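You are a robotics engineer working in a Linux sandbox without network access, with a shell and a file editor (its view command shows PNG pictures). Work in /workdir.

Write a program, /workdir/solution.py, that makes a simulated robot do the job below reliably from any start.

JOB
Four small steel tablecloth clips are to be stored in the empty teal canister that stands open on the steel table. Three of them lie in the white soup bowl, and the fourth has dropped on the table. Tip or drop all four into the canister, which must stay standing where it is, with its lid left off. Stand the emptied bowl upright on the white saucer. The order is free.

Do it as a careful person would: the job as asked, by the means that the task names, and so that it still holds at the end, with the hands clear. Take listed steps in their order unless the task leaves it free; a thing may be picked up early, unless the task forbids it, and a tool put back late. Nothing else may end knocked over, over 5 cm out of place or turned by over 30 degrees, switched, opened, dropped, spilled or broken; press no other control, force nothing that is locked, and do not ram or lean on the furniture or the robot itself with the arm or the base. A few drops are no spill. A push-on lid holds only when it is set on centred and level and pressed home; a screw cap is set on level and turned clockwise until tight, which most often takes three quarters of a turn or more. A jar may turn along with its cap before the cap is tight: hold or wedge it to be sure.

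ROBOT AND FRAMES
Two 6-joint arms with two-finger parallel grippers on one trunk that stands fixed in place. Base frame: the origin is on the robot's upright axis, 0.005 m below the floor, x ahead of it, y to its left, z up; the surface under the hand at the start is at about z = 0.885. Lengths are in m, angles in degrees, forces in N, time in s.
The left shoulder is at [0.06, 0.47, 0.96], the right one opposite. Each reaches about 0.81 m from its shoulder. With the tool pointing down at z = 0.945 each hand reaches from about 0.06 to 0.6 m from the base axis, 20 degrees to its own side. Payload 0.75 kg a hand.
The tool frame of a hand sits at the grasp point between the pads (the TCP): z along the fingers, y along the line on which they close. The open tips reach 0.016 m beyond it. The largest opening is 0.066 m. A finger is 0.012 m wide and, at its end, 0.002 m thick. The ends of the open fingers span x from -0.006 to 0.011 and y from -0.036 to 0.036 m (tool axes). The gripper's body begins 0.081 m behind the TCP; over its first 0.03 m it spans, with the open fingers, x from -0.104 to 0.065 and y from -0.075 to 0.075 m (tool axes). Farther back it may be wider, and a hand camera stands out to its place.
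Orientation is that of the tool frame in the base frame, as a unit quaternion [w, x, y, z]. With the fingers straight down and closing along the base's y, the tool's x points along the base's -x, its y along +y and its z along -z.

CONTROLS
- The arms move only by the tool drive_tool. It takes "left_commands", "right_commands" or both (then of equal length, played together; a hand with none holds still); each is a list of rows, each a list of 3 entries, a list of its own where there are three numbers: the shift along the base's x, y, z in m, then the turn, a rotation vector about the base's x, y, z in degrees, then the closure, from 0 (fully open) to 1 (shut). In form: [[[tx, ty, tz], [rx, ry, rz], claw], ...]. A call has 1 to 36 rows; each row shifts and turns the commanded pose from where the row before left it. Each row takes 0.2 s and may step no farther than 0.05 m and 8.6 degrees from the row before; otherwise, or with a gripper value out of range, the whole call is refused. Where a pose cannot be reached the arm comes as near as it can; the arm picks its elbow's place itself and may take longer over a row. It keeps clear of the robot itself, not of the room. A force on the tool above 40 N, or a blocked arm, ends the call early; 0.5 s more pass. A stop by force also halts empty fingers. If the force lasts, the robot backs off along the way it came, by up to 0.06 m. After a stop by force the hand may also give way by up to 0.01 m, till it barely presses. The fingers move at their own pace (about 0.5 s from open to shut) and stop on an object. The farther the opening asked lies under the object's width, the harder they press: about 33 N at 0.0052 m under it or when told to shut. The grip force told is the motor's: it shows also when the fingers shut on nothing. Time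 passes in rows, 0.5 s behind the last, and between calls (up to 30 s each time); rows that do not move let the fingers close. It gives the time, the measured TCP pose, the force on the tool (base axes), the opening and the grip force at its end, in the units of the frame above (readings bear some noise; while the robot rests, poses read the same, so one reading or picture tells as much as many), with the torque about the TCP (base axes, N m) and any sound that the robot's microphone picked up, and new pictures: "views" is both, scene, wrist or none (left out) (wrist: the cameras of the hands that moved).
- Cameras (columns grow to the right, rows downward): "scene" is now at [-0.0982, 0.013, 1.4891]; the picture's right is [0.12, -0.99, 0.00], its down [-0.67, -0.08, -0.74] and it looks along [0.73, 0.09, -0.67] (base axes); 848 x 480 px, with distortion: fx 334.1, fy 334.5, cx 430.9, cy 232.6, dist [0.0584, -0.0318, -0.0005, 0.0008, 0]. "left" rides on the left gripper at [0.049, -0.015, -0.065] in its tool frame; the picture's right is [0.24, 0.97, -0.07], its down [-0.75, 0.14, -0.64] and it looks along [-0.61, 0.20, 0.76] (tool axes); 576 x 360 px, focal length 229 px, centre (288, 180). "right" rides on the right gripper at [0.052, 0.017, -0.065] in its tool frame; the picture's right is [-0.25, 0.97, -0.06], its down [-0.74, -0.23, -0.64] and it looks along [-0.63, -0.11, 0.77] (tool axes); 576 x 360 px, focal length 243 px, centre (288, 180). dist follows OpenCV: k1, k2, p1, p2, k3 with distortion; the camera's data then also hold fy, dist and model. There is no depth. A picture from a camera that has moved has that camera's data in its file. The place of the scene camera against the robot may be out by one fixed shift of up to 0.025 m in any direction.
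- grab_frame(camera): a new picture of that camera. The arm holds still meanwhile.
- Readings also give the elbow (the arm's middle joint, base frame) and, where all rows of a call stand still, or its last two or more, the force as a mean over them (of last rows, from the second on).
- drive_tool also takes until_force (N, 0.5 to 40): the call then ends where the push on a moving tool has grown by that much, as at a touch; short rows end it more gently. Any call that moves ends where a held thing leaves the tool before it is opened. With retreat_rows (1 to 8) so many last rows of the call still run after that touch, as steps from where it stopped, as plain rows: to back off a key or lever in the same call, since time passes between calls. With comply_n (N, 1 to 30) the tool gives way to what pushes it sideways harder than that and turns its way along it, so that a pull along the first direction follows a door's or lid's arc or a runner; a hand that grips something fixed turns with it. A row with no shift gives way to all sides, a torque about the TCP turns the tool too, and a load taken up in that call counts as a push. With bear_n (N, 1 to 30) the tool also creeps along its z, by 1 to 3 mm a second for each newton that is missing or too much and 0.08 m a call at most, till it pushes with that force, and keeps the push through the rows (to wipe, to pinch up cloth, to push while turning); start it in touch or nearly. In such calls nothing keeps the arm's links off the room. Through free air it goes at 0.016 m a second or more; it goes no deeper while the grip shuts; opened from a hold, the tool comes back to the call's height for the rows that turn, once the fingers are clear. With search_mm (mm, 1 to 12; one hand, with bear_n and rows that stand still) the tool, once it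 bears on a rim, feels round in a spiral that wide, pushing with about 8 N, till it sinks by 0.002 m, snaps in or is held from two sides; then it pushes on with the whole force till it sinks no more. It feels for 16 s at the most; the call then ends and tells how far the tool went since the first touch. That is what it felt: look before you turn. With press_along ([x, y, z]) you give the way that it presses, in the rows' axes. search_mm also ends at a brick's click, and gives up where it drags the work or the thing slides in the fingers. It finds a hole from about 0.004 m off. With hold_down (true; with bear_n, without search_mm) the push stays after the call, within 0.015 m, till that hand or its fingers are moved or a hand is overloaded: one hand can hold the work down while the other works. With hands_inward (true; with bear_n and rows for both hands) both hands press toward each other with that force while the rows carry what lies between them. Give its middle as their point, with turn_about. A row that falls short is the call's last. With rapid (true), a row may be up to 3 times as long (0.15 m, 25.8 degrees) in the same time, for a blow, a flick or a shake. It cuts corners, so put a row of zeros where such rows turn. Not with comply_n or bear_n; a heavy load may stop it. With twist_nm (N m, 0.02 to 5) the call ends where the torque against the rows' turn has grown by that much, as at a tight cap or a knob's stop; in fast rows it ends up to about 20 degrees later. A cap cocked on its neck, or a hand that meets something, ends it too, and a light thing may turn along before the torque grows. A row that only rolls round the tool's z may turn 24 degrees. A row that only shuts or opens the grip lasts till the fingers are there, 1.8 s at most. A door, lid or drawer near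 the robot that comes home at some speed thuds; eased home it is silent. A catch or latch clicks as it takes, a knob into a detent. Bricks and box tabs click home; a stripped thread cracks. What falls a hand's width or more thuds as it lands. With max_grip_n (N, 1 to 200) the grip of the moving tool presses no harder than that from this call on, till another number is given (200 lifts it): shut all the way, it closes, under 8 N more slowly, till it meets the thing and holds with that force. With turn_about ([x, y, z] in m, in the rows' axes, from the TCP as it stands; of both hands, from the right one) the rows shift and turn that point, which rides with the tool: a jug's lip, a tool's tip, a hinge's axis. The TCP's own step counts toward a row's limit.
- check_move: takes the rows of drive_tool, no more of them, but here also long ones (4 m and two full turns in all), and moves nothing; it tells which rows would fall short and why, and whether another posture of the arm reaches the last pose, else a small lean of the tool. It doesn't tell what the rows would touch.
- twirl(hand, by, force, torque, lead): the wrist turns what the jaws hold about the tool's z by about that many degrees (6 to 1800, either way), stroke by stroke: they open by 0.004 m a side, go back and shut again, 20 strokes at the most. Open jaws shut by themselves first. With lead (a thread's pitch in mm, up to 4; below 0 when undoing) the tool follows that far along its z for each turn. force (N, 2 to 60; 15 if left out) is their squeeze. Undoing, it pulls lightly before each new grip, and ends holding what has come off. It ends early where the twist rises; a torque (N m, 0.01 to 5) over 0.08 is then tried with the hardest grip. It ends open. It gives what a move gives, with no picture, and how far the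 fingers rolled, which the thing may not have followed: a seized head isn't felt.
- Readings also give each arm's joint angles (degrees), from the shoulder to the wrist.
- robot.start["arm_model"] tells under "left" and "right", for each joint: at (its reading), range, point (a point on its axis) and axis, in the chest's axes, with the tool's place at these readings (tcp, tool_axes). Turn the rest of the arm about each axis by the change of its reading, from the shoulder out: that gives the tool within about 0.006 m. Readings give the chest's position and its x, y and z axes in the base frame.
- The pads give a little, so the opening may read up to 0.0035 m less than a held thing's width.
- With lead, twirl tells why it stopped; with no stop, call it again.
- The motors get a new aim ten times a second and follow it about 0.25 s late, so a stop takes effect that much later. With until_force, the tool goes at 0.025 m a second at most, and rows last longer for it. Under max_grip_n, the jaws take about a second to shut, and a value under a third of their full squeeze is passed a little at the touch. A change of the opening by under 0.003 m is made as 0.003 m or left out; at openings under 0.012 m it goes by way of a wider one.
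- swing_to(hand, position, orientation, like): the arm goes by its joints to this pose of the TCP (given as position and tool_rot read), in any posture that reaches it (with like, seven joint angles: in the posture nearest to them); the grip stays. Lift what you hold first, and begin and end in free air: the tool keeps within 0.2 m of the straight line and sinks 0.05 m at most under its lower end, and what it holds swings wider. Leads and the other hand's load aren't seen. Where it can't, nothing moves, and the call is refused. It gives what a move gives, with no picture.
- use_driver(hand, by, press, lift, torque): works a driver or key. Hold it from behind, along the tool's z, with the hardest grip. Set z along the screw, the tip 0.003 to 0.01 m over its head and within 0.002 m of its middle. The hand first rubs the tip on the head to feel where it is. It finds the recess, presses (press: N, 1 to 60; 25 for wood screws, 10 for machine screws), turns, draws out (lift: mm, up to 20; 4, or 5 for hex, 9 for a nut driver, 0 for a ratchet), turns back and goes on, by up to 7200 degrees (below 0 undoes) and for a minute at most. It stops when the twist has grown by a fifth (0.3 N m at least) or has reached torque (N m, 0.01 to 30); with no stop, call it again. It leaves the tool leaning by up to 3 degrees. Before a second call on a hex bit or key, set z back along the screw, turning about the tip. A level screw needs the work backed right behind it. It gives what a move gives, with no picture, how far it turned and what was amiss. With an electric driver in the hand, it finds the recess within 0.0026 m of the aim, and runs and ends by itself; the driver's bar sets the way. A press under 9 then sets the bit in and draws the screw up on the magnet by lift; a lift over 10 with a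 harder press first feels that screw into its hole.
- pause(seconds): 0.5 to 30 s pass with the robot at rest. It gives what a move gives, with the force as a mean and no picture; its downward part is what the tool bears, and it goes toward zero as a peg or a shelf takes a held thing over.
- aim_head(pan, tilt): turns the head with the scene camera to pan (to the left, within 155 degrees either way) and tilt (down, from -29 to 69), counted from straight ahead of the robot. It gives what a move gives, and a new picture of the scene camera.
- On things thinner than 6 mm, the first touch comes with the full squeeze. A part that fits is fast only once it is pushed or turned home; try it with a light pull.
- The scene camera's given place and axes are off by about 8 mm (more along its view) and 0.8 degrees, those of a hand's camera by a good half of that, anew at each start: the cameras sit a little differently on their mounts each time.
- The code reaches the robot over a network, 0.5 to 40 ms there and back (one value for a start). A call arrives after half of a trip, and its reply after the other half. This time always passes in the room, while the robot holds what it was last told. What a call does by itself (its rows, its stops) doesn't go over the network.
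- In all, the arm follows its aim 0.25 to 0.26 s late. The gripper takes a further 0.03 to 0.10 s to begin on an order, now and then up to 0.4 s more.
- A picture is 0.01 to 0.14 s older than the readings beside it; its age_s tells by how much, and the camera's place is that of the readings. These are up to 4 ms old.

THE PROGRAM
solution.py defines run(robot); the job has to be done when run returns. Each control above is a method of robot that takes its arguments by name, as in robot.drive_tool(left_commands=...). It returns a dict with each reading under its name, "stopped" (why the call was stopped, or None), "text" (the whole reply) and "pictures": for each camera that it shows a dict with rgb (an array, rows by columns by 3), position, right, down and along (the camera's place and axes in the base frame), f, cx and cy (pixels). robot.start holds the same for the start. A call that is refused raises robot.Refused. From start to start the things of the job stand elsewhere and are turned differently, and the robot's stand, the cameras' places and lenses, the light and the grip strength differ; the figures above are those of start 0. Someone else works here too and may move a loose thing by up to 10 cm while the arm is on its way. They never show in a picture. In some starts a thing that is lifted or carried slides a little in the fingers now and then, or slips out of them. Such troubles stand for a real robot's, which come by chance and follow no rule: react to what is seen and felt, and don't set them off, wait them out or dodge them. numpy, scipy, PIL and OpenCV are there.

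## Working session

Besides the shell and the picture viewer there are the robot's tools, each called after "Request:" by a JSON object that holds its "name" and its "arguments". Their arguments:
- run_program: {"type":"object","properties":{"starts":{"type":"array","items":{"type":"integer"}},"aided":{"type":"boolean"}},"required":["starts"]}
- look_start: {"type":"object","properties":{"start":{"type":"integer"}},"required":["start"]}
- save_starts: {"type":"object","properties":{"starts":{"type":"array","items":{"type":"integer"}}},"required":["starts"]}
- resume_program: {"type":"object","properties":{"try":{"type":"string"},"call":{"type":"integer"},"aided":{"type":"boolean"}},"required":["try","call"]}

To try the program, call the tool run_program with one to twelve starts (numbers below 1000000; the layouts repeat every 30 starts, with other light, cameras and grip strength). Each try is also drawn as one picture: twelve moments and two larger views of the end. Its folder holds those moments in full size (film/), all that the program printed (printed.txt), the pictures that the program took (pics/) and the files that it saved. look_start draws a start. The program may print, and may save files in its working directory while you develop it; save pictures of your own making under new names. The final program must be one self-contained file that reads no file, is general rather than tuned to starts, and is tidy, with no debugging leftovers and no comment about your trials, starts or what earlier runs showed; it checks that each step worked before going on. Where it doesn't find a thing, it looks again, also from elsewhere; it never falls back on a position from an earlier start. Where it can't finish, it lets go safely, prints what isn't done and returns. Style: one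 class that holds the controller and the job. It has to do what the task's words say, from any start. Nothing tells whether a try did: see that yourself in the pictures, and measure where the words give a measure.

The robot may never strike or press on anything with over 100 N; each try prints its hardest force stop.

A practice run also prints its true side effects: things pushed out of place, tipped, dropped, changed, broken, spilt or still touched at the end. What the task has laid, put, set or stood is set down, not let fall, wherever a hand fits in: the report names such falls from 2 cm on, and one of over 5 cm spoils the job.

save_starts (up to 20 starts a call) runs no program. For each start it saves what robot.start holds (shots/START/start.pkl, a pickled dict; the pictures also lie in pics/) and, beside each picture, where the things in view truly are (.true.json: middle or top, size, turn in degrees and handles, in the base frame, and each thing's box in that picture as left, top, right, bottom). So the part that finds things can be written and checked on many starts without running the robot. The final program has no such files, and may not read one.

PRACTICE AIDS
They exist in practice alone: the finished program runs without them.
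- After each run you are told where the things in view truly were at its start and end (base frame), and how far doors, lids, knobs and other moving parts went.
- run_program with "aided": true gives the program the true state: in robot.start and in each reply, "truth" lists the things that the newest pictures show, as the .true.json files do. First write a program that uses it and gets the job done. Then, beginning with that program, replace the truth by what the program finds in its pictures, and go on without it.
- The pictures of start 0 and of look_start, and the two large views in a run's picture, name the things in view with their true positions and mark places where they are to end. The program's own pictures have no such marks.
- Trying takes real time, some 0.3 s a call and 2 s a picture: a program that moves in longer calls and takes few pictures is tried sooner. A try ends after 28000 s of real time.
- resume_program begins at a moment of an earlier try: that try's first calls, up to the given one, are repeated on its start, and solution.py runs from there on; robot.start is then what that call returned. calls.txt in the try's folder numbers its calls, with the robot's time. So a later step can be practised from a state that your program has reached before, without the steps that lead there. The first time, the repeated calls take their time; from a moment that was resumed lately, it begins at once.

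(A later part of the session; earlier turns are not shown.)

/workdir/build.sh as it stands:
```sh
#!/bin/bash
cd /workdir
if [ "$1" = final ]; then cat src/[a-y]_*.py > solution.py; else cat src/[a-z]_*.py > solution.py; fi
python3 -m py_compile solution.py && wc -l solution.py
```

```bash
cd /workdir && ./build.sh final && wc -l solution.py && sed -n 1,520p solution.py
```

```text
1508 solution.py
1508 solution.py
"""Store four tablecloth clips in the canister and stand the emptied bowl on the saucer.

The arms first view the canister, the bowl and the saucer from several postures. The
outlines in those pictures give the things' places, the table's height and the errors of
the joints and cameras. The bowl is then taken by its wall, tipped over the canister and
stood on the saucer. Clips that wedge in it are pried loose and tipped again; those on the
table are pinched by one strip and dropped in.

Lengths are in m and angles in degrees. Joints are counted as on the right arm.
"""
from types import SimpleNamespace

import cv2
import numpy as np
from scipy.spatial.distance import cdist
from scipy.spatial.transform import Rotation

UP = np.array([0.0, 0.0, 1.0])

# The arms.
SHOULDER = {"left": np.array([0.06, 0.47, 0.96]), "right": np.array([0.06, -0.47, 0.96])}
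OTHER = {"left": "right", "right": "left"}
SENSE = {"left": np.array([-1, 1, 1, -1, 1, -1]), "right": np.ones(6)}
UPPER_ARM, FOREARM, HAND = np.array([0.05955, 0.0, 0.3]), 0.3, 0.1997
JOINT_LOW = np.array([-175, -104, 2, -175, -105, -175.0])
JOINT_HIGH = np.array([175, 70, 178, 175, 126, 175.0])
REST = np.array([0, -17, 80, 0, 112, 0.0])
OPEN = 0.066
FINGERTIP, HAND_WEIGHT = np.array([0.004, 0, 0.015]), np.array([0, 0, -0.11])
# A joint sags by some degrees per metre of a weight's lever, and trails its command by
# friction, which grows with a share of that sag.
ARM_SAG = np.array([0, 2.8, 1.2, 3.7, 1.8, 0])
LOAD_SAG = np.array([0, 1.0, 0.6, 3.5, 2.7, 12.0])
FRICTION_LAG = np.array([0.15, 0.33, 0.32, 0.1, 0.17, 0.14])
FRICTION_SHARE = np.array([0, 0.52, 0.12, 0.25, 0, 0])
# The arm may not rise with the bowl beyond this sag of the shoulder or with a straighter elbow.
SAG_LIMIT, ELBOW_LIMIT = 2.38, 38
REACH = 0.72
# The hand as balls (x, y, z, radius in tool axes); a finger's y counts from its pad.
FINGER_BALLS = np.array([[0.004, 0.003, 0.008, 0.007], [0.005, 0.005, -0.012, 0.013],
                         [0.007, 0.009, -0.038, 0.020], [0.007, 0.012, -0.062, 0.022]])
BODY_BALLS = np.array([[0, 0.056, -0.086, 0.027], [0, -0.056, -0.086, 0.027],
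                       [0, 0.02, -0.09, 0.036], [0, -0.02, -0.09, 0.036],
                       [0, 0, -0.125, 0.036], [-0.01, 0, -0.16, 0.04],
                       [-0.082, 0, -0.105, 0.034], [-0.045, 0, -0.12, 0.025]])

# The room: height of low things on the table, corner (x, z) of the wall shelf, the robot's mast.
CLUTTER, SHELF = 0.028, (0.58, 1.38)
TRUNK, TRUNK_RADIUS = np.array([-0.15, 0, 0]), 0.14

# The round things: profile (radius, height), and the arcs of their outlines as (radius,
# height, picture feature, its sign inward, part: near arc, far arc or upright sides).
PROFILE = {"canister": np.array([[0.053, 0], [0.053, 0.135]]),
           "bowl": np.array([[0.038, 0], [0.052, 0.013], [0.062, 0.057]]),
           "saucer": np.array([[0.045, 0], [0.072, 0.016]])}
OUTLINE = {"canister": [(0.0514, 0.1336, "dark", 1, "far"), (0.0509, 0.1337, "teal", -1, "near"),
                        (0.0521, 0.0013, "teal", 1, "near"), (0.0523, 0.135, "teal", 1, "sides")],
           "bowl": [(0.0618, 0.0553, "white", 1, "far"), (0.0617, 0.054, "white", 1, "near"),
                    (0.0516, 0.0128, "white", 1, "near")],
           "saucer": [(0.0715, 0.0149, "white", 1, "far"), (0.0717, 0.0138, "white", 1, "near")]}
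RADIUS = {name: profile[-1, 0] for name, profile in PROFILE.items()}
HEIGHT = {name: profile[-1, 1] for name, profile in PROFILE.items()}
SAUCER_WELL, BOWL_FLOOR = 0.009, 0.0075
BOWL_FLARE = 12.0
NOMINAL_TABLE = 0.885

# Holding and tipping the bowl. Its lip stays short of the canister's middle, and at each angle
# so high over the rim that the bowl's belly clears it. It comes in from the shoulder's side.
GRIP_POINT, GRIP_FLARE, WALL_OPENING = np.array([0.056, 0, 0.044]), 17.0, 0.03
# With less of the wall between the fingers the bowl is taken afresh; with less gap a thing is gone.
LEAST_BITE = 0.017
LEAST_GAP = {"bowl": 0.001, "clip": 0.00025}
POUR_END = 135
LIP_BACK = ([70, 100, 115, 135], [0.035, 0.039, 0.039, 0.03])
LIP_RISE = ([0, 15, 30, 45, 60, 75, 90, 115, 135], [0.08, 0.068, 0.05, 0.03, 0.017, 0.01, 0.007, 0.007, 0.016])
LIP_APPROACH = ([0, 45], [0.06, 0])

# A clip is a band bent to an open triangle; its corners count from the inscribed circle's middle.
CLIP_CORNERS = np.array([[0.0355, -0.0138, 0], [-0.0138, -0.0138, 0], [-0.0138, 0.0251, 0], [0.0313, -0.0034, 0]])
CLIP_OUTWARD = np.array([270.0, 180.0, 57.7])
CLIP_INRADIUS, CLIP_WIDTH = 0.0138, 0.013
CLIP_PINCHES = np.array([[0.002, -0.0138, 0], [-0.0138, 0.001, 0], [0.0082, 0.0112, 0]])
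CLIP_OPENING = 0.022
# A clip that has wedged in the bowl is rolled up by this angle, pressed down so far meanwhile.
PRY_ANGLE, PRY_DEPTH = 20, 0.008
# How well a clip's edges must show from afar and from close by; dark mm2 that mean one in the bowl.
CLIP_HINT, CLIP_SCORE, CLIP_AREA = 0.17, 0.3, 70
# The part of the table's plane that is searched for clips.
MAP_STEP = 0.0015
MAP_CELLS = np.dstack([*np.mgrid[:480, :920] * MAP_STEP, np.zeros((480, 920))]) + [0.15, -0.69, 0]


def turn(axis, degrees):
    """Rotation matrices about x, y or z (axis 0, 1, 2)."""
    angle = np.radians(np.asarray(degrees, float))
    i, j = (axis + 1) % 3, (axis + 2) % 3
    matrix = np.zeros(angle.shape + (3, 3))
    matrix[..., axis, axis] = 1
    matrix[..., i, i] = matrix[..., j, j] = np.cos(angle)
    matrix[..., j, i] = np.sin(angle)
    matrix[..., i, j] = -np.sin(angle)
    return matrix


def twist(vector):
    """Rotation matrices from rotation vectors."""
    vector = np.asarray(vector, float)
    matrix = Rotation.from_rotvec(vector.reshape(-1, 3), degrees=True).as_matrix()
    return matrix.reshape(vector.shape + (3,))


def twist_between(start, end):
    return Rotation.from_matrix(end @ np.swapaxes(start, -1, -2)).as_rotvec(degrees=True)


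def apply(matrix, vector):
    return (matrix @ np.asarray(vector, float)[..., None])[..., 0]


def heading(vector):
    return np.degrees(np.arctan2(vector[..., 1], vector[..., 0]))


def span(vector):
    """Length in the horizontal plane."""
    return np.hypot(vector[..., 0], vector[..., 1])


def ring(radius, height, count=24):
    return turn(2, np.arange(count) * 360 / count) @ [radius, 0, height]


def shell(name, count=24, margin=0.0):
    """Points on the outside of a round thing, from its foot."""
    return np.vstack([ring(radius + margin, height, count) for radius, height in PROFILE[name]])


def grid(*axes):
    """Every combination of the given values, one to a row."""
    return np.stack(np.meshgrid(*axes, indexing="ij"), -1).reshape(-1, len(axes)).astype(float)


def chain(hand, joints):
    """Elbow, wrist, TCP and tool axes at these joint angles."""
    q = np.moveaxis(np.asarray(joints, float), -1, 0)
    axes = turn(2, q[0]) @ turn(1, q[1])
    elbow = SHOULDER[hand] + axes @ UPPER_ARM
    axes = axes @ turn(1, q[2])
    wrist = elbow + FOREARM * axes[..., 2]
    axes = axes @ turn(2, q[3]) @ turn(1, q[4]) @ turn(2, q[5])
    return elbow, wrist, wrist + HAND * axes[..., 2], axes


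def forward(hand, joints):
    return chain(hand, joints)[2:]


def inverse(hand, tcp, axes):
    """Joint angles with the elbow up; the arm is straight where the pose is too far."""
    wrist = tcp - HAND * axes[..., 2] - SHOULDER[hand]
    far, upper = np.linalg.norm(wrist, axis=-1), np.linalg.norm(UPPER_ARM)

    def corner(side, opposite):
        cosine = (side ** 2 + far ** 2 - opposite ** 2) / (2 * side * far)
        return np.degrees(np.arccos(np.clip(cosine, -1, 1)))

    line = np.degrees(np.arctan2(span(wrist), wrist[..., 2]))
    shoulder = line - corner(upper, FOREARM) - np.degrees(np.arctan2(UPPER_ARM[0], UPPER_ARM[2]))
    forearm = line + corner(FOREARM, upper)
    rest = np.swapaxes(turn(2, heading(wrist)) @ turn(1, forearm), -1, -2) @ axes
    bend = np.degrees(np.arccos(np.clip(rest[..., 2, 2], -1, 1)))
    roll = np.degrees(np.arctan2(rest[..., 2, 1], -rest[..., 2, 0]))
    return np.stack([heading(wrist), shoulder, forearm - shoulder, heading(rest[..., 2]), bend, roll], -1)


def freedom(joints):
    """Degrees left to a joint's end, a straight elbow or a straight wrist."""
    ends = np.minimum(joints - JOINT_LOW, JOINT_HIGH - joints).min(-1) - 4
    return np.minimum(ends, np.minimum(joints[..., 2] - 29, joints[..., 4] - 20))


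def sag(hand, joints, load=None):
    """How far the joints give under the hand's weight, and the bowl's at a point in tool axes."""
    tcp, axes = forward(hand, joints[..., None, :] + np.vstack([np.eye(6), np.zeros(6)]))
    total = 0
    for softness, point in [(ARM_SAG, HAND_WEIGHT)] + [(LOAD_SAG, load)] * (load is not None):
        height = (tcp + axes @ point)[..., 2]
        total = total + softness * np.degrees(height[..., 6:] - height[..., :6])
    return total


def approach(hand, joints):
    """Postures far off, near and at the end of the way along the fingers to a grasp."""
    tcp, axes = forward(hand, joints[..., None, :])
    return inverse(hand, tcp - np.array([[0.075], [0.04], [0]]) * axes[..., 2], axes)


def upward(hand, point, inward):
    """A way up from a point that slants toward the shoulder, to stay within reach."""
    return UP - inward * turn(2, heading(point - SHOULDER[hand]))[:, 0]


def project(camera, points):
    """Pixels (column, row) of points in the base frame."""
    local = (points - camera.position) @ camera.axes
    depth = np.maximum(local[..., 2], 0.004)
    x, y = local[..., 0] / depth, local[..., 1] / depth
    lens = camera.lens
    if "dist" in lens:
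        k1, k2, p1, p2, k3 = lens["dist"]
        r2 = np.minimum(x * x + y * y, 2.5)
        gain = 1 + r2 * (k1 + r2 * (k2 + r2 * k3))
        x, y = (x * gain + 2 * p1 * x * y + p2 * (r2 + 2 * x * x),
                y * gain + 2 * p2 * x * y + p1 * (r2 + 2 * y * y))
    return np.stack([lens["cx"] + lens["f"] * x, lens["cy"] + lens.get("fy", lens["f"]) * y], -1)


def sample(image, pixels):
    """Values of a float picture at a 2-D array of pixels; NaN outside it."""
    return cv2.remap(image, pixels.astype(np.float32), None, cv2.INTER_LINEAR,
                     borderMode=cv2.BORDER_CONSTANT, borderValue=np.nan)


def solve(misfits, values, spread):
    """Least squares that discount misfits over 1; each value is expected within its spread."""
    for _ in range(12):
        now = misfits(values)
        slopes = np.array([misfits(values + step) - now for step in np.diag(1e-5 * spread)]) / 1e-5
        weighted = slopes / (1 + now ** 2)
        step = np.linalg.solve(weighted @ slopes.T + np.eye(len(values)), weighted @ now + values / spread)
        values = values - step * spread
        if np.abs(step @ slopes).max(initial=0) < 0.03:
            break
    return values


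class ClipJob:
    """The controller and the job. A step that did not work raises RuntimeError."""

    def __init__(self, robot):
        self.robot = robot
        self.troubles = (RuntimeError, ValueError, robot.Refused)
        self.reading = robot.start
        # Per arm: joint offsets, then shift and turn of its camera; for the head: shift and turn.
        self.errors = {"left": np.zeros(12), "right": np.zeros(12), "scene": np.zeros(6)}
        self.hands = []
        self.table = NOMINAL_TABLE
        self.places = {}
        self.held = self.way_back = None
        self.opening = {hand: OPEN for hand in SHOULDER}
        self.trend = {hand: np.zeros(6) for hand in SHOULDER}
        self.leads = {hand: np.zeros(6) for hand in SHOULDER}
        self.thuds = 0
        self.overview = self.bowl_full = None
        self.bowl_stood = self.prying_due = self.table_clip_stored = False
        self.pours = self.handovers = 0
        self.no_clips = []
        self.rng = np.random.default_rng(0)
        self.mounts = {}
        for hand in SHOULDER:
            camera = self.camera(self.view(hand, robot.start))
            tcp, axes = forward(hand, self.joints(hand))
            self.mounts[hand] = SimpleNamespace(position=(camera.position - tcp) @ axes,
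                                                axes=axes.T @ camera.axes, lens=camera.lens)

    # ---------------------------------------------------------------- the arms

    @staticmethod
    def read_joints(hand, reading):
        return np.delete(reading[hand + "_joint angles"], 2) * SENSE[hand]

    def joints(self, hand):
        """Where the joints truly are."""
        return self.read_joints(hand, self.reading) + self.errors[hand][:6]

    def tool(self, hand):
        return forward(hand, self.joints(hand))

    def holds(self, name):
        return self.held is not None and self.held.name == name

    def gap(self, hand):
        return self.reading[hand + "_finger_gap"]

    def balls(self, hand, joints, gap):
        """Middles and radii of balls that fill the arm: fingers, camera, the rest."""
        elbow, wrist, tcp, axes = chain(hand, joints)
        finger = FINGER_BALLS + [0, gap / 2, 0, 0]
        lens = np.append(self.mounts[hand].position + self.errors[hand][6:9], 0.013)
        local = np.vstack([finger, finger * [1, -1, 1, 1], lens, BODY_BALLS])
        middles = [tcp[..., None, :] + local[:, :3] @ np.swapaxes(axes, -1, -2)]
        for end, other in ((wrist, elbow), (elbow, SHOULDER[hand])):
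            shares = np.arange(8)[:, None] / 8
            middles.append(end[..., None, :] + shares * (other - end)[..., None, :])
        radii = np.r_[local[:, 3], [0.046] * 3, [0.03] * 5, [0.045] * 8]
        return np.concatenate(middles, -2), radii

    def clearance(self, hand, joints, gap, cargo=None, reaching=False):
        """Least distance of an arm and its cargo (points in tool axes) from everything else.
        While it is reaching, fingers and cargo may come down to the table and the bowl."""
        middles, radii = self.balls(hand, joints, gap)
        middles, radii = middles[..., :-4, :], radii[:-4]
        tips = np.arange(len(radii)) < 2 * len(FINGER_BALLS)
        if cargo is not None:
            tcp, axes = forward(hand, joints)
            middles = np.concatenate([middles, tcp[..., None, :] + cargo @ np.swapaxes(axes, -1, -2)], -2)
            radii, tips = np.r_[radii, np.zeros(len(cargo))], np.r_[tips, np.ones(len(cargo), bool)]
        x, z = middles[..., 0], middles[..., 2]
        exempt = np.where(tips & reaching, np.inf, 0)
        room = np.minimum(z - self.table - CLUTTER + exempt, np.maximum(SHELF[0] - x, SHELF[1] - z))
        room = np.minimum(room, span(middles - TRUNK) - TRUNK_RADIUS)
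        bowl_in_way = not self.holds("bowl") and not (reaching and cargo is not None)
        for name, foot in self.places.items():
            if name == "canister" or (name == "bowl" and bowl_in_way):
                beside, above = span(middles - foot) - RADIUS[name], z - foot[2] - HEIGHT[name]
                distance = np.where((beside > 0) & (above > 0), np.hypot(beside, above), np.maximum(beside, above))
                room = np.minimum(room, distance + (exempt if name == "bowl" else 0))
        others, other_radii = self.balls(OTHER[hand], self.joints(OTHER[hand]), OPEN)
        between = (cdist(middles.reshape(-1, 3), others[::2]) - other_radii[::2] - 0.02).min(-1, initial=1)
        return (np.minimum(room, between.reshape(room.shape)) - radii).min(-1)

    def ease(self, hand, paths, gap, cargo=None):
        """Rate paths of joint angles from 1 (room to spare) down to below 0 (not possible)."""
        rating = np.minimum(1, freedom(paths).min(-1) / 22)
        rating[np.abs(np.diff(paths, axis=-2)).max((-1, -2), initial=0) > 45] = -1
        possible = rating > 0
        room = self.clearance(hand, paths[possible], gap, cargo, reaching=True).min(-1, initial=1)
        rating[possible] = np.minimum(rating[possible], room / 0.022)
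        return rating

    @staticmethod
    def strength(held, paths, rating, lifting=True):
        """Lower the ratings of paths on which the arm can hardly lift the bowl, or hardly carry it."""
        possible = rating > 0
        if held.name == "bowl":
            spare = SAG_LIMIT - sag(held.hand, paths[possible], held.middle)[..., 1].max(-1)
            bend = paths[possible][..., 2].min(-1) - ELBOW_LIMIT
            if not lifting:
                spare, bend = spare + 0.25, bend + 4
            rating[possible] = np.min([rating[possible], spare / 0.22, bend / 16], 0)
        return rating

    def lead(self, hand, joints):
        """By how much a command has to be ahead for the soft joints to come to these angles."""
        give = sag(hand, joints, self.held.middle if self.holds("bowl") and self.held.hand == hand else None)
        return self.trend[hand] * (FRICTION_LAG + FRICTION_SHARE * np.abs(give)) - give

    def rows(self, hand, start, end):
        """Rows for drive_tool between two commands."""
        start, end = np.array([start, end]) - self.errors[hand][:6]
        tcp, axes = forward(hand, [start, end])
        count = 1 + int(max(np.linalg.norm(tcp[1] - tcp[0]) / 0.045, np.linalg.norm(twist_between(*axes)) / 8))
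        tcp, axes = forward(hand, np.linspace(start, end, count + 1))
        closure = 1 - self.opening[hand] / OPEN
        return [[(tcp[k + 1] - tcp[k]).tolist(), twist_between(axes[k], axes[k + 1]).tolist(), closure]
                for k in range(count)]

    def drive(self, hand, path):
        """Pass through joint angles, one to a row; each call sets out from where the arm has
        truly got to."""
        path = list(path)
        while path:
            joints, rows = self.joints(hand), []
            while path and len(rows) < 28:
                before = joints + self.leads[hand]
                self.trend[hand] = np.clip(self.trend[hand] + (path[0] - joints) / 0.25, -1, 1)
                joints = path.pop(0)
                self.leads[hand] = self.lead(hand, joints)
                rows += self.rows(hand, before, joints + self.leads[hand])
            self.send(hand, rows)

    def send(self, hand, rows):
        self.reading = self.robot.drive_tool(**{hand + "_commands": rows})
        self.thuds += self.reading["text"].count("thud")
        stopped, held = self.reading["stopped"], self.held
        if stopped:
            self.trend[hand], self.leads[hand] = np.array([0, 1, 1, 0, 0, 0.0]), np.zeros(6)
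        if held and self.gap(held.hand) < LEAST_GAP[held.name]:
            self.forget_hold()
            raise RuntimeError(f"the {held.name} slipped out of the fingers")
        if stopped:
            raise RuntimeError(stopped)

    def forget_hold(self):
        """Note that the held thing is now on whatever lies below the hand."""
        if self.holds("bowl"):
            tcp, axes = self.tool(self.held.hand)
            self.note_place("bowl", tcp + axes @ self.held.foot)
            self.bowl_full = None
        self.held = None

    def grip(self, hand, opening):
        if abs(opening - self.opening[hand]) > 0.001:
            self.opening[hand] = opening
            self.send(hand, self.rows(hand, REST, REST) * 3)

    def settle(self, hand, goal, tolerance=0.003):
        """Take up what the soft joints have left of a move."""
        for _ in range(4):
            if np.linalg.norm(forward(hand, goal)[0] - self.tool(hand)[0]) < tolerance:
                return
            self.drive(hand, [goal, goal])
        if np.linalg.norm(forward(hand, goal)[0] - self.tool(hand)[0]) > tolerance + 0.008:
            raise RuntimeError(f"the {hand} hand does not get to its place")

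    def glide(self, hand, goal, step):
        """Move the tool straight to a posture nearby, by step metres a row."""
        (start, start_axes), (end, end_axes) = self.tool(hand), forward(hand, goal)
        shares = np.linspace(0, 1, 3 + int(np.linalg.norm(end - start) / step))[1:, None]
        axes = twist(shares * twist_between(start_axes, end_axes)) @ start_axes
        self.drive(hand, inverse(hand, start + shares * (end - start), axes))

    def route(self, hand, goal, pace):
        """A curve to a posture that keeps clear of everything and a held bowl upright."""
        start = self.joints(hand)
        if np.abs(goal - start).max() < 2:
            return []
        held = self.held if self.held and self.held.hand == hand else None
        bends = self.rng.normal(size=(160, 1, 6)) * np.linspace(0, 1, 160)[:, None, None] * [15, 22, 22, 15, 22, 15]

        def curves(bend, shares):
            return start + np.outer(shares, goal - start) + (4 * shares * (1 - shares))[:, None] * bend

        share = np.linspace(0, 1, 25)
        paths = curves(bends, share)
        room = self.clearance(hand, paths, self.gap(hand), held and held.skin)
        wanted = np.minimum(0.045, np.minimum(room[0, 0] + 0.1 * share, room[0, -1] + 0.1 * share[::-1]))
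        lack = (wanted - room).max(1)
        cost = lack + 1e-4 * np.linalg.norm(bends[:, 0], axis=1)
        cost[freedom(paths).min(1) < min(0, freedom(start), freedom(goal)) - 1] = np.inf
        if held and held.name == "bowl":
            upright = (forward(hand, paths)[1] @ held.axes)[..., 2, 2]
            cost += 0.1 * (upright[0, [0, -1]].min() - upright.min(1))
        best = cost.argmin()
        if lack[best] > 0.006 and room[best].min() < min(0.012, room[0, 0] - 0.006):
            raise RuntimeError(f"there is no clear way for the {hand} arm")
        tcp, axes = forward(hand, paths[best])
        rows = np.max([np.linalg.norm(np.diff(tcp, axis=0), axis=1) / 0.038,
                       np.linalg.norm(twist_between(axes[:-1], axes[1:]), axis=1) / 7.4,
                       np.abs(np.diff(paths[best], axis=0)).max(1) / 9], 0)
        rows *= np.interp(paths[best, :-1, 2], [35, 55], [2, 1]) * (1.6 if held else 1)
        rows = np.r_[0, np.cumsum(rows / pace)]
        shares = np.interp(np.linspace(0, rows[-1], 3 + int(rows[-1])), rows, share)
        return curves(bends[best], np.r_[shares[1:], 1, 1])

    def travel(self, hand, goal):
        """Go to a posture. A stretched arm's own friction can stop it; it then goes more slowly."""
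        held = self.held
        for pace in (1, 0.5, 0.3):
            try:
                return self.drive(hand, self.route(hand, goal, pace))
            except RuntimeError:
                if pace < 0.5 or self.held is not held or self.joints(hand)[2] > 55:
                    raise

    def lift(self, hand, height):
        """Raise the tool as far toward this height over the table as the arm allows."""
        tcp, axes = self.tool(hand)
        rises = np.arange(0.01, self.table + height - tcp[2], 0.01)
        options = []
        for inward in (0, 0.3, 0.6):
            path = inverse(hand, tcp + rises[:, None] * upward(hand, tcp, inward), axes)
            room = self.clearance(hand, np.vstack([self.joints(hand), path]), self.gap(hand), reaching=True)
            fine = (freedom(path) > -5) & (room[1:] > min(0.01, room[0] - 0.002))
            options.append(path[np.cumprod(fine) > 0])
        self.drive(hand, max(options, key=len))

    def park(self):
        for hand in sorted(SHOULDER, key=lambda hand: span(self.tool(hand)[0] - SHOULDER[hand])):
            self.travel(hand, REST)
            self.grip(hand, OPEN)

    # ---------------------------------------------------------------- pictures

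    def view(self, name, reading):
        """A picture with its features and the arms' readings at that moment."""
        picture = reading["pictures"][name]
        red, green, blue = cv2.split(cv2.GaussianBlur(np.float32(picture["rgb"]) / 255, (0, 0), 0.6))
        features = {"dark": -np.sqrt(red), "teal": green + blue - 2 * red,
                    "white": np.minimum(np.minimum(red, green), blue)}
        return SimpleNamespace(name=name, picture=picture, features=features,
                               joints={hand: self.read_joints(hand, self.reading) for hand in SHOULDER},
                               gaps={hand: self.gap(hand) for hand in SHOULDER})

    def look(self, *names):
        return [self.view(name, self.robot.grab_frame(camera=name)) for name in names]

    def camera(self, view, errors=None):
        """Where the camera of a view truly was."""
        error = (errors or self.errors)[view.name]
        position = np.asarray(view.picture["position"], float)
        axes = np.column_stack([view.picture[key] for key in ("right", "down", "along")])
        if view.name == "scene":
            position, axes = position + error[:3], twist(error[3:]) @ axes
        else:
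            joints = view.joints[view.name]
            (read_tcp, tcp), (read_axes, tool) = forward(view.name, [joints, joints + error[:6]])
            position = tcp + tool @ ((position - read_tcp) @ read_axes + error[6:9])
            axes = tool @ twist(error[9:]) @ read_axes.T @ axes
        return SimpleNamespace(position=position, axes=axes, lens=view.picture)

    @staticmethod
    def blot(mask, camera, points):
        """Mark the convex outline of these points in a mask."""
        pixels = np.clip(project(camera, points), -9000, 9000)
        cv2.fillConvexPoly(mask, cv2.convexHull(np.rint(pixels).astype(np.int32)), 1)

    def finger_mask(self, hand, gap):
        """What its own fingers hide from a hand's camera."""
        mount = self.mounts[hand]
        mask = np.zeros(mount.lens["rgb"].shape[:2], np.uint8)
        slack = 0.003 if hand in self.hands else 0.006
        wedge = np.vstack([grid([-slack, 0.008 + slack], [-slack, 0.002 + slack], [0.015 + slack]),
                           grid([-0.015 - slack, 0.028 + slack], [-slack, 0.024 + slack], [-0.035, -0.06])])
        for side in (1, -1):
            self.blot(mask, mount, (wedge + [0, gap / 2, 0]) * [1, side, 1] - self.errors[hand][6:9])
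        return mask

    def pose(self, name, view):
        """Foot and axes of a round thing at the moment of a view."""
```

View /workdir/v/a.png

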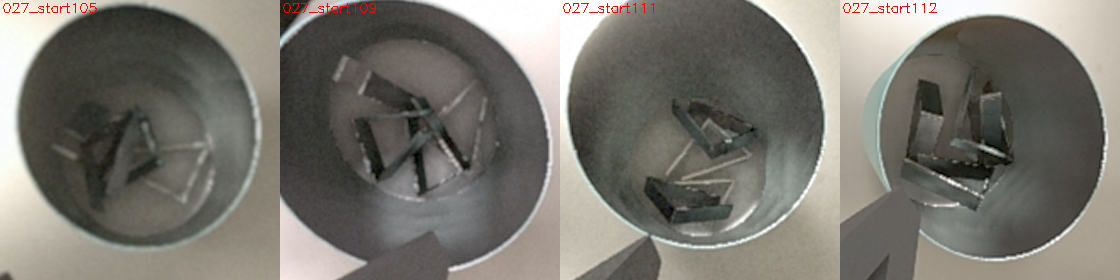

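```bash
cd /workdir && sed -n 520,1000p solution.py
```

```text
        """Foot and axes of a round thing at the moment of a view."""
        if self.holds(name):
            hand = self.held.hand
            tcp, axes = forward(hand, view.joints[hand] + self.errors[hand][:6])
            return tcp + axes @ self.held.foot, axes @ self.held.axes
        return self.places[name], np.eye(3)

    def hidden(self, view, things):
        """Mask of the arms and of these round things."""
        camera = self.camera(view)
        if view.name == "scene":
            mask = np.zeros(view.picture["rgb"].shape[:2], np.uint8)
        else:
            mask = self.finger_mask(view.name, view.gaps[view.name])
        ball = np.vstack([ring(1, 0, 8), ring(0.7, 0.7, 8), ring(0.7, -0.7, 8), UP, -UP])
        for hand in set(SHOULDER) - {view.name}:
            middles, radii = self.balls(hand, view.joints[hand] + self.errors[hand][:6], view.gaps[hand])
            for middle, radius in zip(middles, radii):
                if (middle - camera.position) @ camera.axes[:, 2] > 2 * radius:
                    self.blot(mask, camera, middle + (radius + 0.003) * ball)
        for name in things:
            foot, axes = self.pose(name, view)
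            if (foot - camera.position) @ camera.axes[:, 2] > 0:
                self.blot(mask, camera, foot + shell(name, margin=0.003) @ axes.T)
        return mask > 0

    def uncovered(self, view, name):
        """The features that show a round thing, NaN where something else may be in the way."""
        carried = self.holds("bowl")
        others = {"canister": ["bowl"] if carried else [], "bowl": [] if carried else ["canister"],
                  "saucer": ["canister", "bowl"]}[name]
        mask = self.hidden(view, [other for other in others if other in self.places])
        return {arc[2]: np.where(mask, np.float32("nan"), view.features[arc[2]]) for arc in OUTLINE[name]}

    # ---------------------------------------------------------------- round things

    @staticmethod
    def outline(name, camera, feet, axes, count):
        """For many poses, arc by arc: own points, their pixels, outward normals and weights."""
        eye = apply(np.swapaxes(axes, -1, -2), camera.position - feet)
        share = (np.arange(count) + 0.5) * 2 / count - 1
        for radius, height, feature, sign, part in OUTLINE[name]:
            toward = heading(eye)[:, None]
            flare = np.tan(np.radians(BOWL_FLARE)) * (eye[:, 2] - height) if name == "bowl" else 0
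            half = np.degrees(np.arccos(np.clip((radius + flare) / span(eye), 0, 1)))[:, None]
            if part == "near":
                angle, weight, rise = toward + half * share, half / 90, 1
            elif part == "far":
                angle, weight, rise = toward + 180 + (180 - half) * share, 2 - half / 90, 1
            else:
                angle, weight, rise = toward + half * np.sign(share), half / 90, np.abs(share)
            cos, sin = np.cos(np.radians(angle)), np.sin(np.radians(angle))
            out = np.stack([cos, sin, 0 * cos], -1)
            along = UP if part == "sides" else np.stack([-sin, cos, 0 * cos], -1)
            own = radius * out + np.multiply.outer(height * rise, UP)
            pixels, ahead, outside = (project(camera, feet[:, None] + points @ np.swapaxes(axes, -1, -2))
                                      for points in (own, own + 1e-4 * along, own + 1e-4 * out))
            normal = (ahead - pixels)[..., ::-1] * [1, -1]
            normal /= np.linalg.norm(normal, axis=-1, keepdims=True) + 1e-12
            normal *= np.sign(np.sum(normal * (outside - pixels), -1, keepdims=True))
            yield feature, sign, own, pixels, normal, np.broadcast_to(weight, angle.shape)

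    def contrast(self, name, camera, features, feet, axes, blur):
        """For many poses, how well the outline stands out, give or take blur metres."""
        depth = np.maximum((feet - camera.position) @ camera.axes[:, 2], 0.05)
        step = np.maximum(1.5, blur * camera.lens["f"] / depth)[:, None, None]
        total = 0
        for feature, sign, _, pixels, normal, weight in self.outline(name, camera, feet, axes, 12):
            image = features[feature]
            rise = sign * (sample(image, pixels - step * normal) - sample(image, pixels + step * normal))
            total = total + np.mean(weight * np.nan_to_num(np.clip(rise / 0.18, -0.2, 1) - 0.3), 1)
        return total / len(OUTLINE[name])

    def edges(self, name, camera, features, foot, axes, reach):
        """Edges within reach pixels of an outline, as rows (own point, pixel, normal, weight),
        and how many points of the outline are in view."""
        rows, in_view = [], 0
        steps = np.arange(-reach - 1.5, reach + 1.6, 0.5)
        for feature, sign, *arrays in self.outline(name, camera, foot[None], axes[None], 26):
            own, pixels, normal, weight = (array[0] for array in arrays)
            profile = sign * sample(features[feature], pixels[:, None] + steps[:, None] * normal[:, None])
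            seen = np.isfinite(profile[:, np.abs(steps) < 2]).all(1) & (weight > 0.25)
            drop, offsets = np.nan_to_num(profile[:, :-4] - profile[:, 4:]), steps[2:-2]
            best = (drop * (1 - 0.3 * (offsets / reach) ** 2))[:, 1:-1].argmax(1) + 1
            before, peak, after = (drop[np.arange(len(best)), best + k] for k in (-1, 0, 1))
            fine = np.clip(0.25 * (before - after) / np.minimum(before - 2 * peak + after, -1e-6), -0.5, 0.5)
            found = pixels + normal * (offsets[best] + fine)[:, None]
            rows.append(np.c_[own, found, normal, np.minimum(1, peak / 0.12)][seen & (peak > 0.035)])
            in_view += seen.sum()
        return np.vstack(rows), in_view

    @staticmethod
    def misfit(camera, edges, foot, axes):
        """Weighted pixels between found edges and the outline at a pose."""
        pixels = project(camera, foot + edges[:, :3] @ axes.T)
        return np.sum((pixels - edges[:, 3:5]) * edges[:, 5:7], 1) * edges[:, 7]

    def refine(self, name, looks, pose_of, values, spread, blur):
        """Fit the values of pose_of to the edges. Gives the pose, the outline points in view
        and the share of them that the pictures bear out."""
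        for reach in (2 * blur, blur, 0.003):
            foot, axes = pose_of(values)
            found = []
            for camera, features in looks:
                per_mm = camera.lens["f"] / max((foot - camera.position) @ camera.axes[:, 2], 0.05) / 1000
                edges, in_view = self.edges(name, camera, features, foot, axes, max(2, 1000 * reach * per_mm))
                found.append((camera, edges, in_view, max(1, 1.5 * per_mm)))

            def misfits(values):
                pose = pose_of(values)
                return np.concatenate([self.misfit(camera, edges, *pose) / scale
                                       for camera, edges, _, scale in found])

            values = solve(misfits, values, spread)
        weights = np.concatenate([edges[:, 7] for _, edges, _, _ in found])
        agreeing = np.sum(np.abs(misfits(values)) < weights)
        in_view = sum(count for _, _, count, _ in found)
        foot, axes = pose_of(values)
        return SimpleNamespace(foot=foot, axes=axes, in_view=in_view, agreeing=agreeing,
                               support=agreeing / max(in_view, 22))

    def fit(self, name, views, pose_of, trials, spread, blur):
        """Refine the most promising of the trial values for pose_of till one fits well."""
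        looks = [(self.camera(view), self.uncovered(view, name)) for view in views]
        score = sum(self.contrast(name, *look, *pose_of(trials), blur) for look in looks)
        score -= 0.01 * np.sum((trials / spread) ** 2, 1)
        feet, fits = pose_of(trials)[0], []
        while len(fits) < 12 and score.max() > -np.inf and not (fits and fits[-1].support > 0.9):
            best = score.argmax()
            fits.append(self.refine(name, looks, pose_of, trials[best], spread, blur))
            score[np.linalg.norm(feet - feet[best], axis=1) < 5 * blur] = -np.inf
        return max(fits, key=lambda found: found.support)

    def find(self, name, views, about, within, loose=False):
        """Search for a round thing that stands near a point. A loose fit also lets it lean
        and rise, for a camera that is not yet calibrated."""
        spread = np.array([1, 1, 0.02, 3, 3] if loose else [1, 1, 0.004 if name == "bowl" else 0.0003, 0.2, 0.2])
        steps = np.arange(-within, within + 1e-6, 0.006)

        def pose_of(values):
            return about + values[..., :3], turn(0, values[..., 3]) @ turn(1, values[..., 4])

        return self.fit(name, views, pose_of, grid(steps, steps, [0], [0], [0]), spread, 0.007 if loose else 0.004)

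    def edge_directions(self, view):
        """For each pixel, the doubled direction across its edge as a complex number shorter than 1."""
        shades = np.log(cv2.GaussianBlur(np.float32(view.picture["rgb"]) / 255, (0, 0), 0.8) + 0.1)
        slopes = np.mean((cv2.Scharr(shades, -1, 1, 0) + 1j * cv2.Scharr(shades, -1, 0, 1)) ** 2, -1) / 32 ** 2
        edges = slopes / (cv2.dilate(np.abs(slopes), np.ones((5, 5))) + 0.012 ** 2)
        return np.complex64(edges * ~self.hidden(view, []))

    def alignment(self, camera, edges, feet, axes, blur):
        """For many poses of the bowl, how much of its outline has an edge along it, whether the
        light side lies inward or outward."""
        width = max(1, blur * camera.lens["f"] / np.linalg.norm(feet.mean(0) - camera.position))
        edges = width * cv2.GaussianBlur(edges[..., None].view(np.float32), (0, 0), width)
        total = 0
        for *_, pixels, normal, weight in self.outline("bowl", camera, feet, axes, 20):
            along = np.nan_to_num(sample(edges, pixels)) @ [1, 1j] * (normal @ [1, -1j]) ** 2
            total = total + np.mean(weight * np.clip(along.real, 0, 0.8), 1)
        return total

    # ---------------------------------------------------------------- calibration

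    def find_things(self, view):
        """Find the round things anywhere before the robot in a view of the head's camera."""
        self.places = {}
        about, within = np.array([0.55, 0.0, self.table]), 0.51
        for name in PROFILE:
            found = self.find(name, [view], about, within, loose=True)
            if found.support < 0.85:
                continue
            eye = self.camera(view).position
            rim = found.foot + HEIGHT[name] * found.axes[:, 2]
            rim += (rim - eye) * (self.table + HEIGHT[name] - rim[2]) / (rim - eye)[2]
            self.places[name] = rim - HEIGHT[name] * UP

    def adjust(self, sightings):
        """Fit the errors of joints and cameras, the places and the table to all edges at once."""
        arm = [1.0, 1.0, 1.2, 3, 3, 3, 0.006, 0.004, 0.007, 0.35, 0.35, 0.35]
        spread = np.r_[arm, arm, [0.018] * 3, [0.6] * 3, 0.015, [1.0, 1.0] * len(self.places)]

        def unpack(values):
            errors = {"left": values[:12], "right": values[12:24], "scene": values[24:30]}
            feet = [np.append(place, NOMINAL_TABLE + values[30]) for place in values[31:].reshape(-1, 2)]
            return errors, dict(zip(self.places, feet))

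        def misfits(values):
            errors, places = unpack(values)
            parts = []
            for view, seen in sightings:
                camera = self.camera(view, errors)
                parts += [self.misfit(camera, edges, places[name], np.eye(3)) for name, edges in seen.items()]
            return np.concatenate(parts)

        values = np.concatenate([self.errors[key] for key in ("left", "right", "scene")]
                                + [[self.table - NOMINAL_TABLE]] + [foot[:2] for foot in self.places.values()])
        values = solve(misfits, values, spread / 1.5)
        self.errors, self.places = unpack(values)
        self.table = NOMINAL_TABLE + values[30]

    def calibrate(self, views):
        """Work from the canister, which is hard to mistake, to all outlines. Tells for each
        camera what share of the outlines in its views then agrees."""
        sightings = [(view, {}) for view in views]
        for names, within in ((["canister"], 0.09), (list(self.places)[1:], 0.036)):
            for view, seen in sightings:
                for name in self.places if view.name == "scene" else names:
                    found = self.find(name, [view], self.places[name], within, loose=True)
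                    if found.support > 0.55 and found.in_view > 30:
                        seen[name], _ = self.edges(name, self.camera(view), self.uncovered(view, name),
                                                   found.foot, found.axes, 2)
            self.adjust(sightings)
        for reach in (4, 2):
            counts = {view.name: np.zeros(2) for view in views}
            for view, seen in sightings:
                camera = self.camera(view)
                for name, foot in self.places.items():
                    edges, in_view = self.edges(name, camera, self.uncovered(view, name), foot, np.eye(3), reach)
                    seen[name] = edges
                    close = np.abs(self.misfit(camera, edges, foot, np.eye(3))) < 1.2 * edges[:, 7]
                    counts[view.name] += close.sum(), in_view
            self.adjust(sightings)
        return {name: agreeing / max(in_view, 100) for name, (agreeing, in_view) in counts.items()}

    # ---------------------------------------------------------------- clips in pictures

    def floor_map(self, view, level):
        """A view laid out on the table or the bowl's floor. Each cell holds the doubled direction of
        its edge, as a complex number shorter than 1, how well it is seen, and its tint. Soft shadows
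        and edges between colours count for little."""
        camera = self.camera(view)
        rays = MAP_CELLS + (level + CLIP_WIDTH / 2) * UP - camera.position
        rgb = cv2.GaussianBlur(np.float32(view.picture["rgb"]) / 255, (0, 0), 0.6)
        rgb[self.hidden(view, ["canister"] if level > self.table else self.places)] = np.nan
        rgb = cv2.GaussianBlur(sample(rgb, project(camera, rays + camera.position)), (3, 3), 0.6)
        red, green, blue = cv2.split(np.log(rgb + 0.08))
        coarseness = np.hypot(1, np.linalg.norm(rays, axis=-1) / camera.lens["f"] / MAP_STEP)
        slopes = np.array([(cv2.Scharr(layer, -1, 0, 1) + 1j * cv2.Scharr(layer, -1, 1, 0)) * coarseness / 32
                           for layer in ((red + green + blue) / 3, 3 * (red - green), 1.5 * (green - blue))])
        seen = np.isfinite(slopes[0]) & (span(rays) < -2 * rays[..., 2])
        slopes = np.where(seen, slopes, 0)
        shade, tint = np.abs(slopes[0]), np.linalg.norm(slopes[1:], axis=0)
        sharp = np.maximum(0, shade - 0.7 * cv2.GaussianBlur(shade, (0, 0), 0.005 / MAP_STEP))
        noise = max(0.012, 2 * np.percentile(np.append(shade[seen], 0), 30))
        edges = np.exp(2j * np.angle(slopes[0])) * sharp ** 2 / (sharp ** 2 + noise ** 2 + 0.4 * tint ** 2)
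        return SimpleNamespace(eye=camera.position, edges=np.complex64(edges), tint=red - green,
                               worth=np.float32(seen / coarseness ** 2))

    def from_front_edge(self, points):
        """How far points lie behind the last long straight edge before the canister."""
        ys = np.linspace(-0.4, 0.4, 200)
        lines = grid(np.arange(0.15, self.places["canister"][0], MAP_STEP), np.arange(-0.2, 0.2, 0.004))
        cells = np.stack(np.broadcast_arrays(ys, lines[:, :1] + lines[:, 1:] * ys), -1) - MAP_CELLS[0, 0, 1::-1]
        strength = np.nan_to_num(sample(self.overview.edges.real.copy(), cells / MAP_STEP)).mean(1)
        strong = strength > 0.45
        offset, slope = lines[np.argmax(strong * (lines[:, 0] + 0.02 * strength))] if strong.any() else (0, 0)
        return points[..., 0] - offset - slope * points[..., 1]

    def free_places(self, radius):
        """Places with bare table all round, those that both arms reach best first."""
        chart, cells = self.overview, MAP_CELLS[::8, ::8] + self.table * UP
        inside = self.from_front_edge(MAP_CELLS)
        bare = (chart.worth > 0) & (inside > 0)
        steel = np.median(chart.tint[bare & (span(MAP_CELLS - self.places["canister"]) < 0.18)])
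        bare &= (np.abs(chart.tint - steel) < 0.15) & (cv2.GaussianBlur(np.abs(chart.edges), (0, 0), 5) < 0.15)
        free = cv2.distanceTransform(np.uint8(bare), cv2.DIST_L2, 5)[::8, ::8] * MAP_STEP > radius
        for name in ("canister", "saucer"):
            free &= span(cells - self.places[name]) > radius + 0.1
        return sorted(cells[free], key=lambda place: max(span(place - point) for point in SHOULDER.values()))

    def busy_spots(self, maps):
        """Places where edges of several directions lie by themselves, the likeliest first."""
        total, worth = 0, 0.05
        for chart in maps:
            amount = np.abs(chart.edges)
            layers = cv2.resize(np.dstack([chart.edges.real, chart.edges.imag, amount, chart.worth]), None,
                                fx=0.25, fy=0.25, interpolation=cv2.INTER_AREA)
            near, around = (cv2.GaussianBlur(layers, (0, 0), blur / MAP_STEP / 4) for blur in (0.014, 0.04))
            total = total + near[..., 3] * (near[..., 2] - 0.6 * span(near) - around[..., 2])
            worth = worth + near[..., 3]
        busy = total / worth
        peaks = (busy == cv2.dilate(busy, np.ones((7, 7)))) & (busy > 0.015)
        return MAP_CELLS[2::4, 2::4][peaks][np.argsort(-busy[peaks])] + self.table * UP

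    @staticmethod
    def match_clip(maps, feet, faces, yaws, sizes):
        """The pose of a clip whose edges show best and end where they should. Faces 0 and 1
        lie flat; the others stand on a strip."""
        lying = np.concatenate([turn(0, [0, 180]), turn(0, 90) @ turn(2, 270 - CLIP_OUTWARD)])
        face, yaw, size = grid(faces, yaws, sizes).T
        axes = turn(2, yaw) @ lying[face.astype(int)]
        rise = np.outer(size * np.where(face < 2, CLIP_WIDTH / 2, CLIP_INRADIUS), UP)
        strips = np.diff(CLIP_CORNERS, axis=0)
        share, side = grid([-0.45, -0.25, 0.12, 0.31, 0.5, 0.69, 0.88, 1.25, 1.45], [-0.5, 0.5]).T
        on_strip = np.abs(share - 0.5) < 0.5
        own = CLIP_CORNERS[:3, None] + share[:, None] * strips[:, None] + np.outer(side * CLIP_WIDTH, UP)
        points = np.einsum("h,hij,skj->hski", size, axes, own) + rise[:, None, None] - CLIP_WIDTH / 2 * UP
        total, worth = np.zeros((len(feet), len(axes), 3)), 0.06
        for chart in maps:
            ray = feet.mean(0) + CLIP_WIDTH / 2 * UP - chart.eye
            flatten = np.vstack([np.eye(2), -ray[:2] / ray[2]])
            cells = (feet - MAP_CELLS[0, 0])[:, None, :2] + (points @ flatten).reshape(-1, 2)
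            cells = np.float32(cells[..., ::-1] / MAP_STEP)
            seen = cv2.remap(chart.worth, cells, None, cv2.INTER_NEAREST).reshape(total.shape + (-1,))
            if not seen.any():
                continue
            edges = cv2.remap(chart.edges[..., None].view(np.float32), cells, None, cv2.INTER_LINEAR)
            along = np.einsum("hij,sj->hsi", axes, strips) @ flatten @ [1, 1j]
            across = np.complex64(-along.conj() ** 2 / (np.abs(along) ** 2 + 1e-4))
            agreement = seen * (edges.view(np.complex64).reshape(seen.shape) * across[..., None]).real
            total += agreement[..., on_strip].mean(-1) - np.maximum(agreement[..., ~on_strip], 0).mean(-1)
            worth = worth + seen[..., on_strip].mean(-1)
        score = 0.6 * (total / worth).mean(-1) + 0.4 * (total / worth).min(-1) - 0.05 * (face > 1)
        at, best = np.unravel_index(score.argmax(), score.shape)
        return SimpleNamespace(foot=feet[at], middle=feet[at] + rise[best], axes=axes[best], face=face[best],
                               yaw=yaw[best], size=size[best], score=score[at, best])

    def fit_clip(self, maps, about):
        """The clip that best fits the pictures near a place."""
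        steps, fine = np.arange(-0.018, 0.019, 0.003), np.arange(-0.003, 0.0031, 0.001)
        feet = about + grid(steps, steps, [0])
        clips = []
        for faces in ([0], [1], [2, 3, 4]):
            clip = self.match_clip(maps, feet, faces, np.arange(0, 360, 12), [1])
            clips.append(self.match_clip(maps, clip.foot + grid(fine, fine, [0]), [clip.face],
                                         clip.yaw + np.arange(-9, 10, 3), [0.92, 1, 1.08]))
        return max(clips, key=lambda clip: clip.score)

    # ---------------------------------------------------------------- looking about

    def viewpoints(self, hand, target, near, far, room=0.05):
        """Postures in which a hand's camera has a point in view, and the camera's places."""
        mount = self.mounts[hand]
        yaw, lean, roll, right, down, distance = self.rng.uniform(
            [-180, 0, -180, -0.5, -0.45, near], [180, 80, 180, 0.5, -0.1, far], (8000, 6)).T
        axes = turn(2, yaw) @ turn(1, 180 - lean) @ turn(2, roll)
        rays = np.c_[right, down, np.ones(len(yaw))] @ mount.axes.T
        eyes = target - apply(axes, rays) * (distance / np.linalg.norm(rays, axis=1))[:, None]
        joints = inverse(hand, eyes - axes @ mount.position, axes)
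        keep = np.flatnonzero((freedom(joints) > 3) & (joints[:, 2] > 40) & (np.abs(joints[:, 3]) < 110))[:700]
        keep = keep[self.clearance(hand, joints[keep], OPEN) > room]
        return joints[keep], eyes[keep]

    def in_sight(self, hand, joints, points):
        """Which points a hand's camera would see from each posture."""
        mount, (tcp, axes) = self.mounts[hand], forward(hand, joints)
        eyes = (tcp + axes @ mount.position)[:, None]
        pixels = project(SimpleNamespace(position=eyes, axes=axes @ mount.axes, lens=mount.lens), points)
        seen = sample(np.float32(self.finger_mask(hand, self.gap(hand))), pixels) == 0
        canister = self.places["canister"]
        for height in canister[2] + np.linspace(0.02, HEIGHT["canister"], 5):
            share = (height - points[:, 2]) / (eyes - points)[..., 2]
            crossing = points + share[..., None] * (eyes - points)
            seen &= (share < 0.01) | (span(crossing - canister) > RADIUS["canister"])
        return seen

    def look_from(self, hand, joints):
        self.travel(hand, joints)
        return self.look(hand)[0]

    def rims(self):
        return np.vstack([foot + ring(RADIUS[name], HEIGHT[name], 8) for name, foot in self.places.items()])

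    def survey(self, hand):
        """Views of the round things from postures that differ as much as possible."""
        target = self.places["canister"] + 0.08 * UP
        joints, eyes = self.viewpoints(hand, target, 0.22, 0.5, room=0.07)
        high = forward(hand, joints)[0][:, 2] > self.table + HEIGHT["canister"] + 0.07
        joints, eyes = joints[high], eyes[high]
        if len(joints) < 6:
            return []
        sight = self.in_sight(hand, joints, self.rims())
        worth = sight.mean(1) * sight[:, :8].mean(1) ** 2 / np.linalg.norm(eyes - target, axis=1) ** 0.5
        scaled = joints / [30, 30, 30, 45, 35, 70]
        chosen = [worth.argmax()]
        while len(chosen) < 6:
            chosen.append(np.argmax(worth * cdist(scaled, scaled[chosen]).min(1)))
        views = [self.look_from(hand, posture) for posture in sorted(joints[chosen], key=lambda q: q[5])]
        self.travel(hand, REST)
        return views

    def get_bearings(self):
        """Find the round things and calibrate the arms and cameras on them."""
        self.hands = []
        self.park()
        for pan, tilt in ((0, 45), (25, 40), (-25, 40)):
            self.reading = self.robot.aim_head(pan=pan, tilt=tilt)
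            self.reading = self.robot.pause(seconds=0.5)
            views = self.look("scene")
            self.find_things(views[0])
            if "canister" in self.places and len(self.places) > 1:
                break
        if "canister" not in self.places:
            raise RuntimeError("the canister is not to be seen")
        for hand in SHOULDER:
            views += self.survey(hand)
        agreement = self.calibrate(views)
        if self.follow(list(self.places), self.look("scene")) > 0.006 or agreement["scene"] < 0.7:
            raise RuntimeError("the pictures do not agree; something may have been moved")
        self.hands = [hand for hand in SHOULDER if agreement.get(hand, 0) > 0.65]
        for name in set(PROFILE) - set(self.places):
            found = self.find(name, views[1::3], self.places["canister"], 0.45)
            if found.support < 0.7:
                self.hands = []
                raise RuntimeError(f"the {name} is not to be seen")
            self.places[name] = found.foot
        if not self.hands:
            raise RuntimeError("neither hand's camera agrees with the head's")

    def on_saucer(self):
        return len(self.places) == len(PROFILE) and span(self.places["bowl"] - self.places["saucer"]) < 0.018

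    def note_place(self, name, foot):
        self.places[name] = np.append(foot[:2], self.table)
        if name == "bowl" and self.on_saucer():
            self.places[name][2] += SAUCER_WELL

    def follow(self, names, views, within=0.132):
        """Bring the places of these things up to date. Gives the farthest that one has moved."""
        moved = 0
        for name in names:
            place = self.places[name]
            found = there = self.find(name, views, place, 0.012)
            if there.agreeing < max(6, 0.75 * there.in_view):
                found = max(there, self.find(name, views, place, within), key=lambda fit: fit.support)
            if found.support > (0.6 if span(found.foot - place) < 0.02 else 0.75):
                moved = max(moved, span(found.foot - place))
                self.note_place(name, found.foot)
            elif there.in_view > 30 and there.support < 0.45:
                raise RuntimeError(f"the {name} is no longer where it stood")
        return moved

    def take_stock(self):
        """With the arms out of the way, see where everything stands now. The hands' cameras help
        to look for what the head's does not find."""
        self.park()
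        views = self.look("scene")
        try:
            self.follow(list(PROFILE), views, within=0.3)
        except RuntimeError:
            self.follow(list(PROFILE), self.table_views(self.camera(views[0]).position), within=0.3)
        self.overview = self.floor_map(views[0], self.table)

    def watch(self, hand, paths):
        """Post the other hand where its camera overlooks the work, out of the way of these paths."""
        other = OTHER[hand]
        if other not in self.hands:
            return
        points = np.vstack([self.rims(), self.places["canister"] + ring(0.1, 0.22, 8)])
        joints, eyes = self.viewpoints(other, points.mean(0), 0.33, 0.65, room=0.09)
        working = self.balls(hand, np.vstack(paths), OPEN)[0][:, ::3].reshape(-1, 3)
        idle = self.balls(other, joints, OPEN)[0][:, ::3]
        apart = cdist(idle.reshape(-1, 3), working).min(1).reshape(idle.shape[:2]).min(1)
        keep = apart > 0.22
        if keep.any():
            rays = eyes[keep] - points.mean(0)
            worth = (self.in_sight(other, joints[keep], points).mean(1) - 0.5 * np.linalg.norm(rays, axis=1)
                     + np.minimum(rays[:, 2], 0.33))
            self.travel(other, joints[keep][worth.argmax()])

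    def close_ups(self, target, radius, slant, count):
        """Views of a patch, each from another side and with about this slant from the vertical."""
        options = []
        for hand in self.hands:
            joints, eyes = self.viewpoints(hand, target, 0.15, 0.3, room=0.035)
            if len(joints):
                rays = eyes - target
                sight = self.in_sight(hand, joints, target + np.vstack([ring(radius, 0, 12), ring(radius / 2, 0, 8)]))
                cost = (np.abs(np.degrees(np.arctan2(span(rays), rays[:, 2])) - slant) / 40 - 4 * sight.mean(1)
                        + 4 * np.linalg.norm(rays, axis=1))
                options.append((hand, joints, rays / np.linalg.norm(rays, axis=1)[:, None], cost))
        if not options:
            raise RuntimeError("no hand can look at that place")
        hand, joints, rays, cost = min(options, key=lambda option: option[3].min() - len(option[3]) / 3000)
        views = []
        for _ in range(count):
            best = np.argmin(cost + np.abs(joints - self.joints(hand)).max(1) / 300)
            views.append(self.look_from(hand, joints[best]))
            cost = cost + 2 * np.maximum(0, 0.6 - np.linalg.norm(rays - rays[best], axis=1))
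        return views
```

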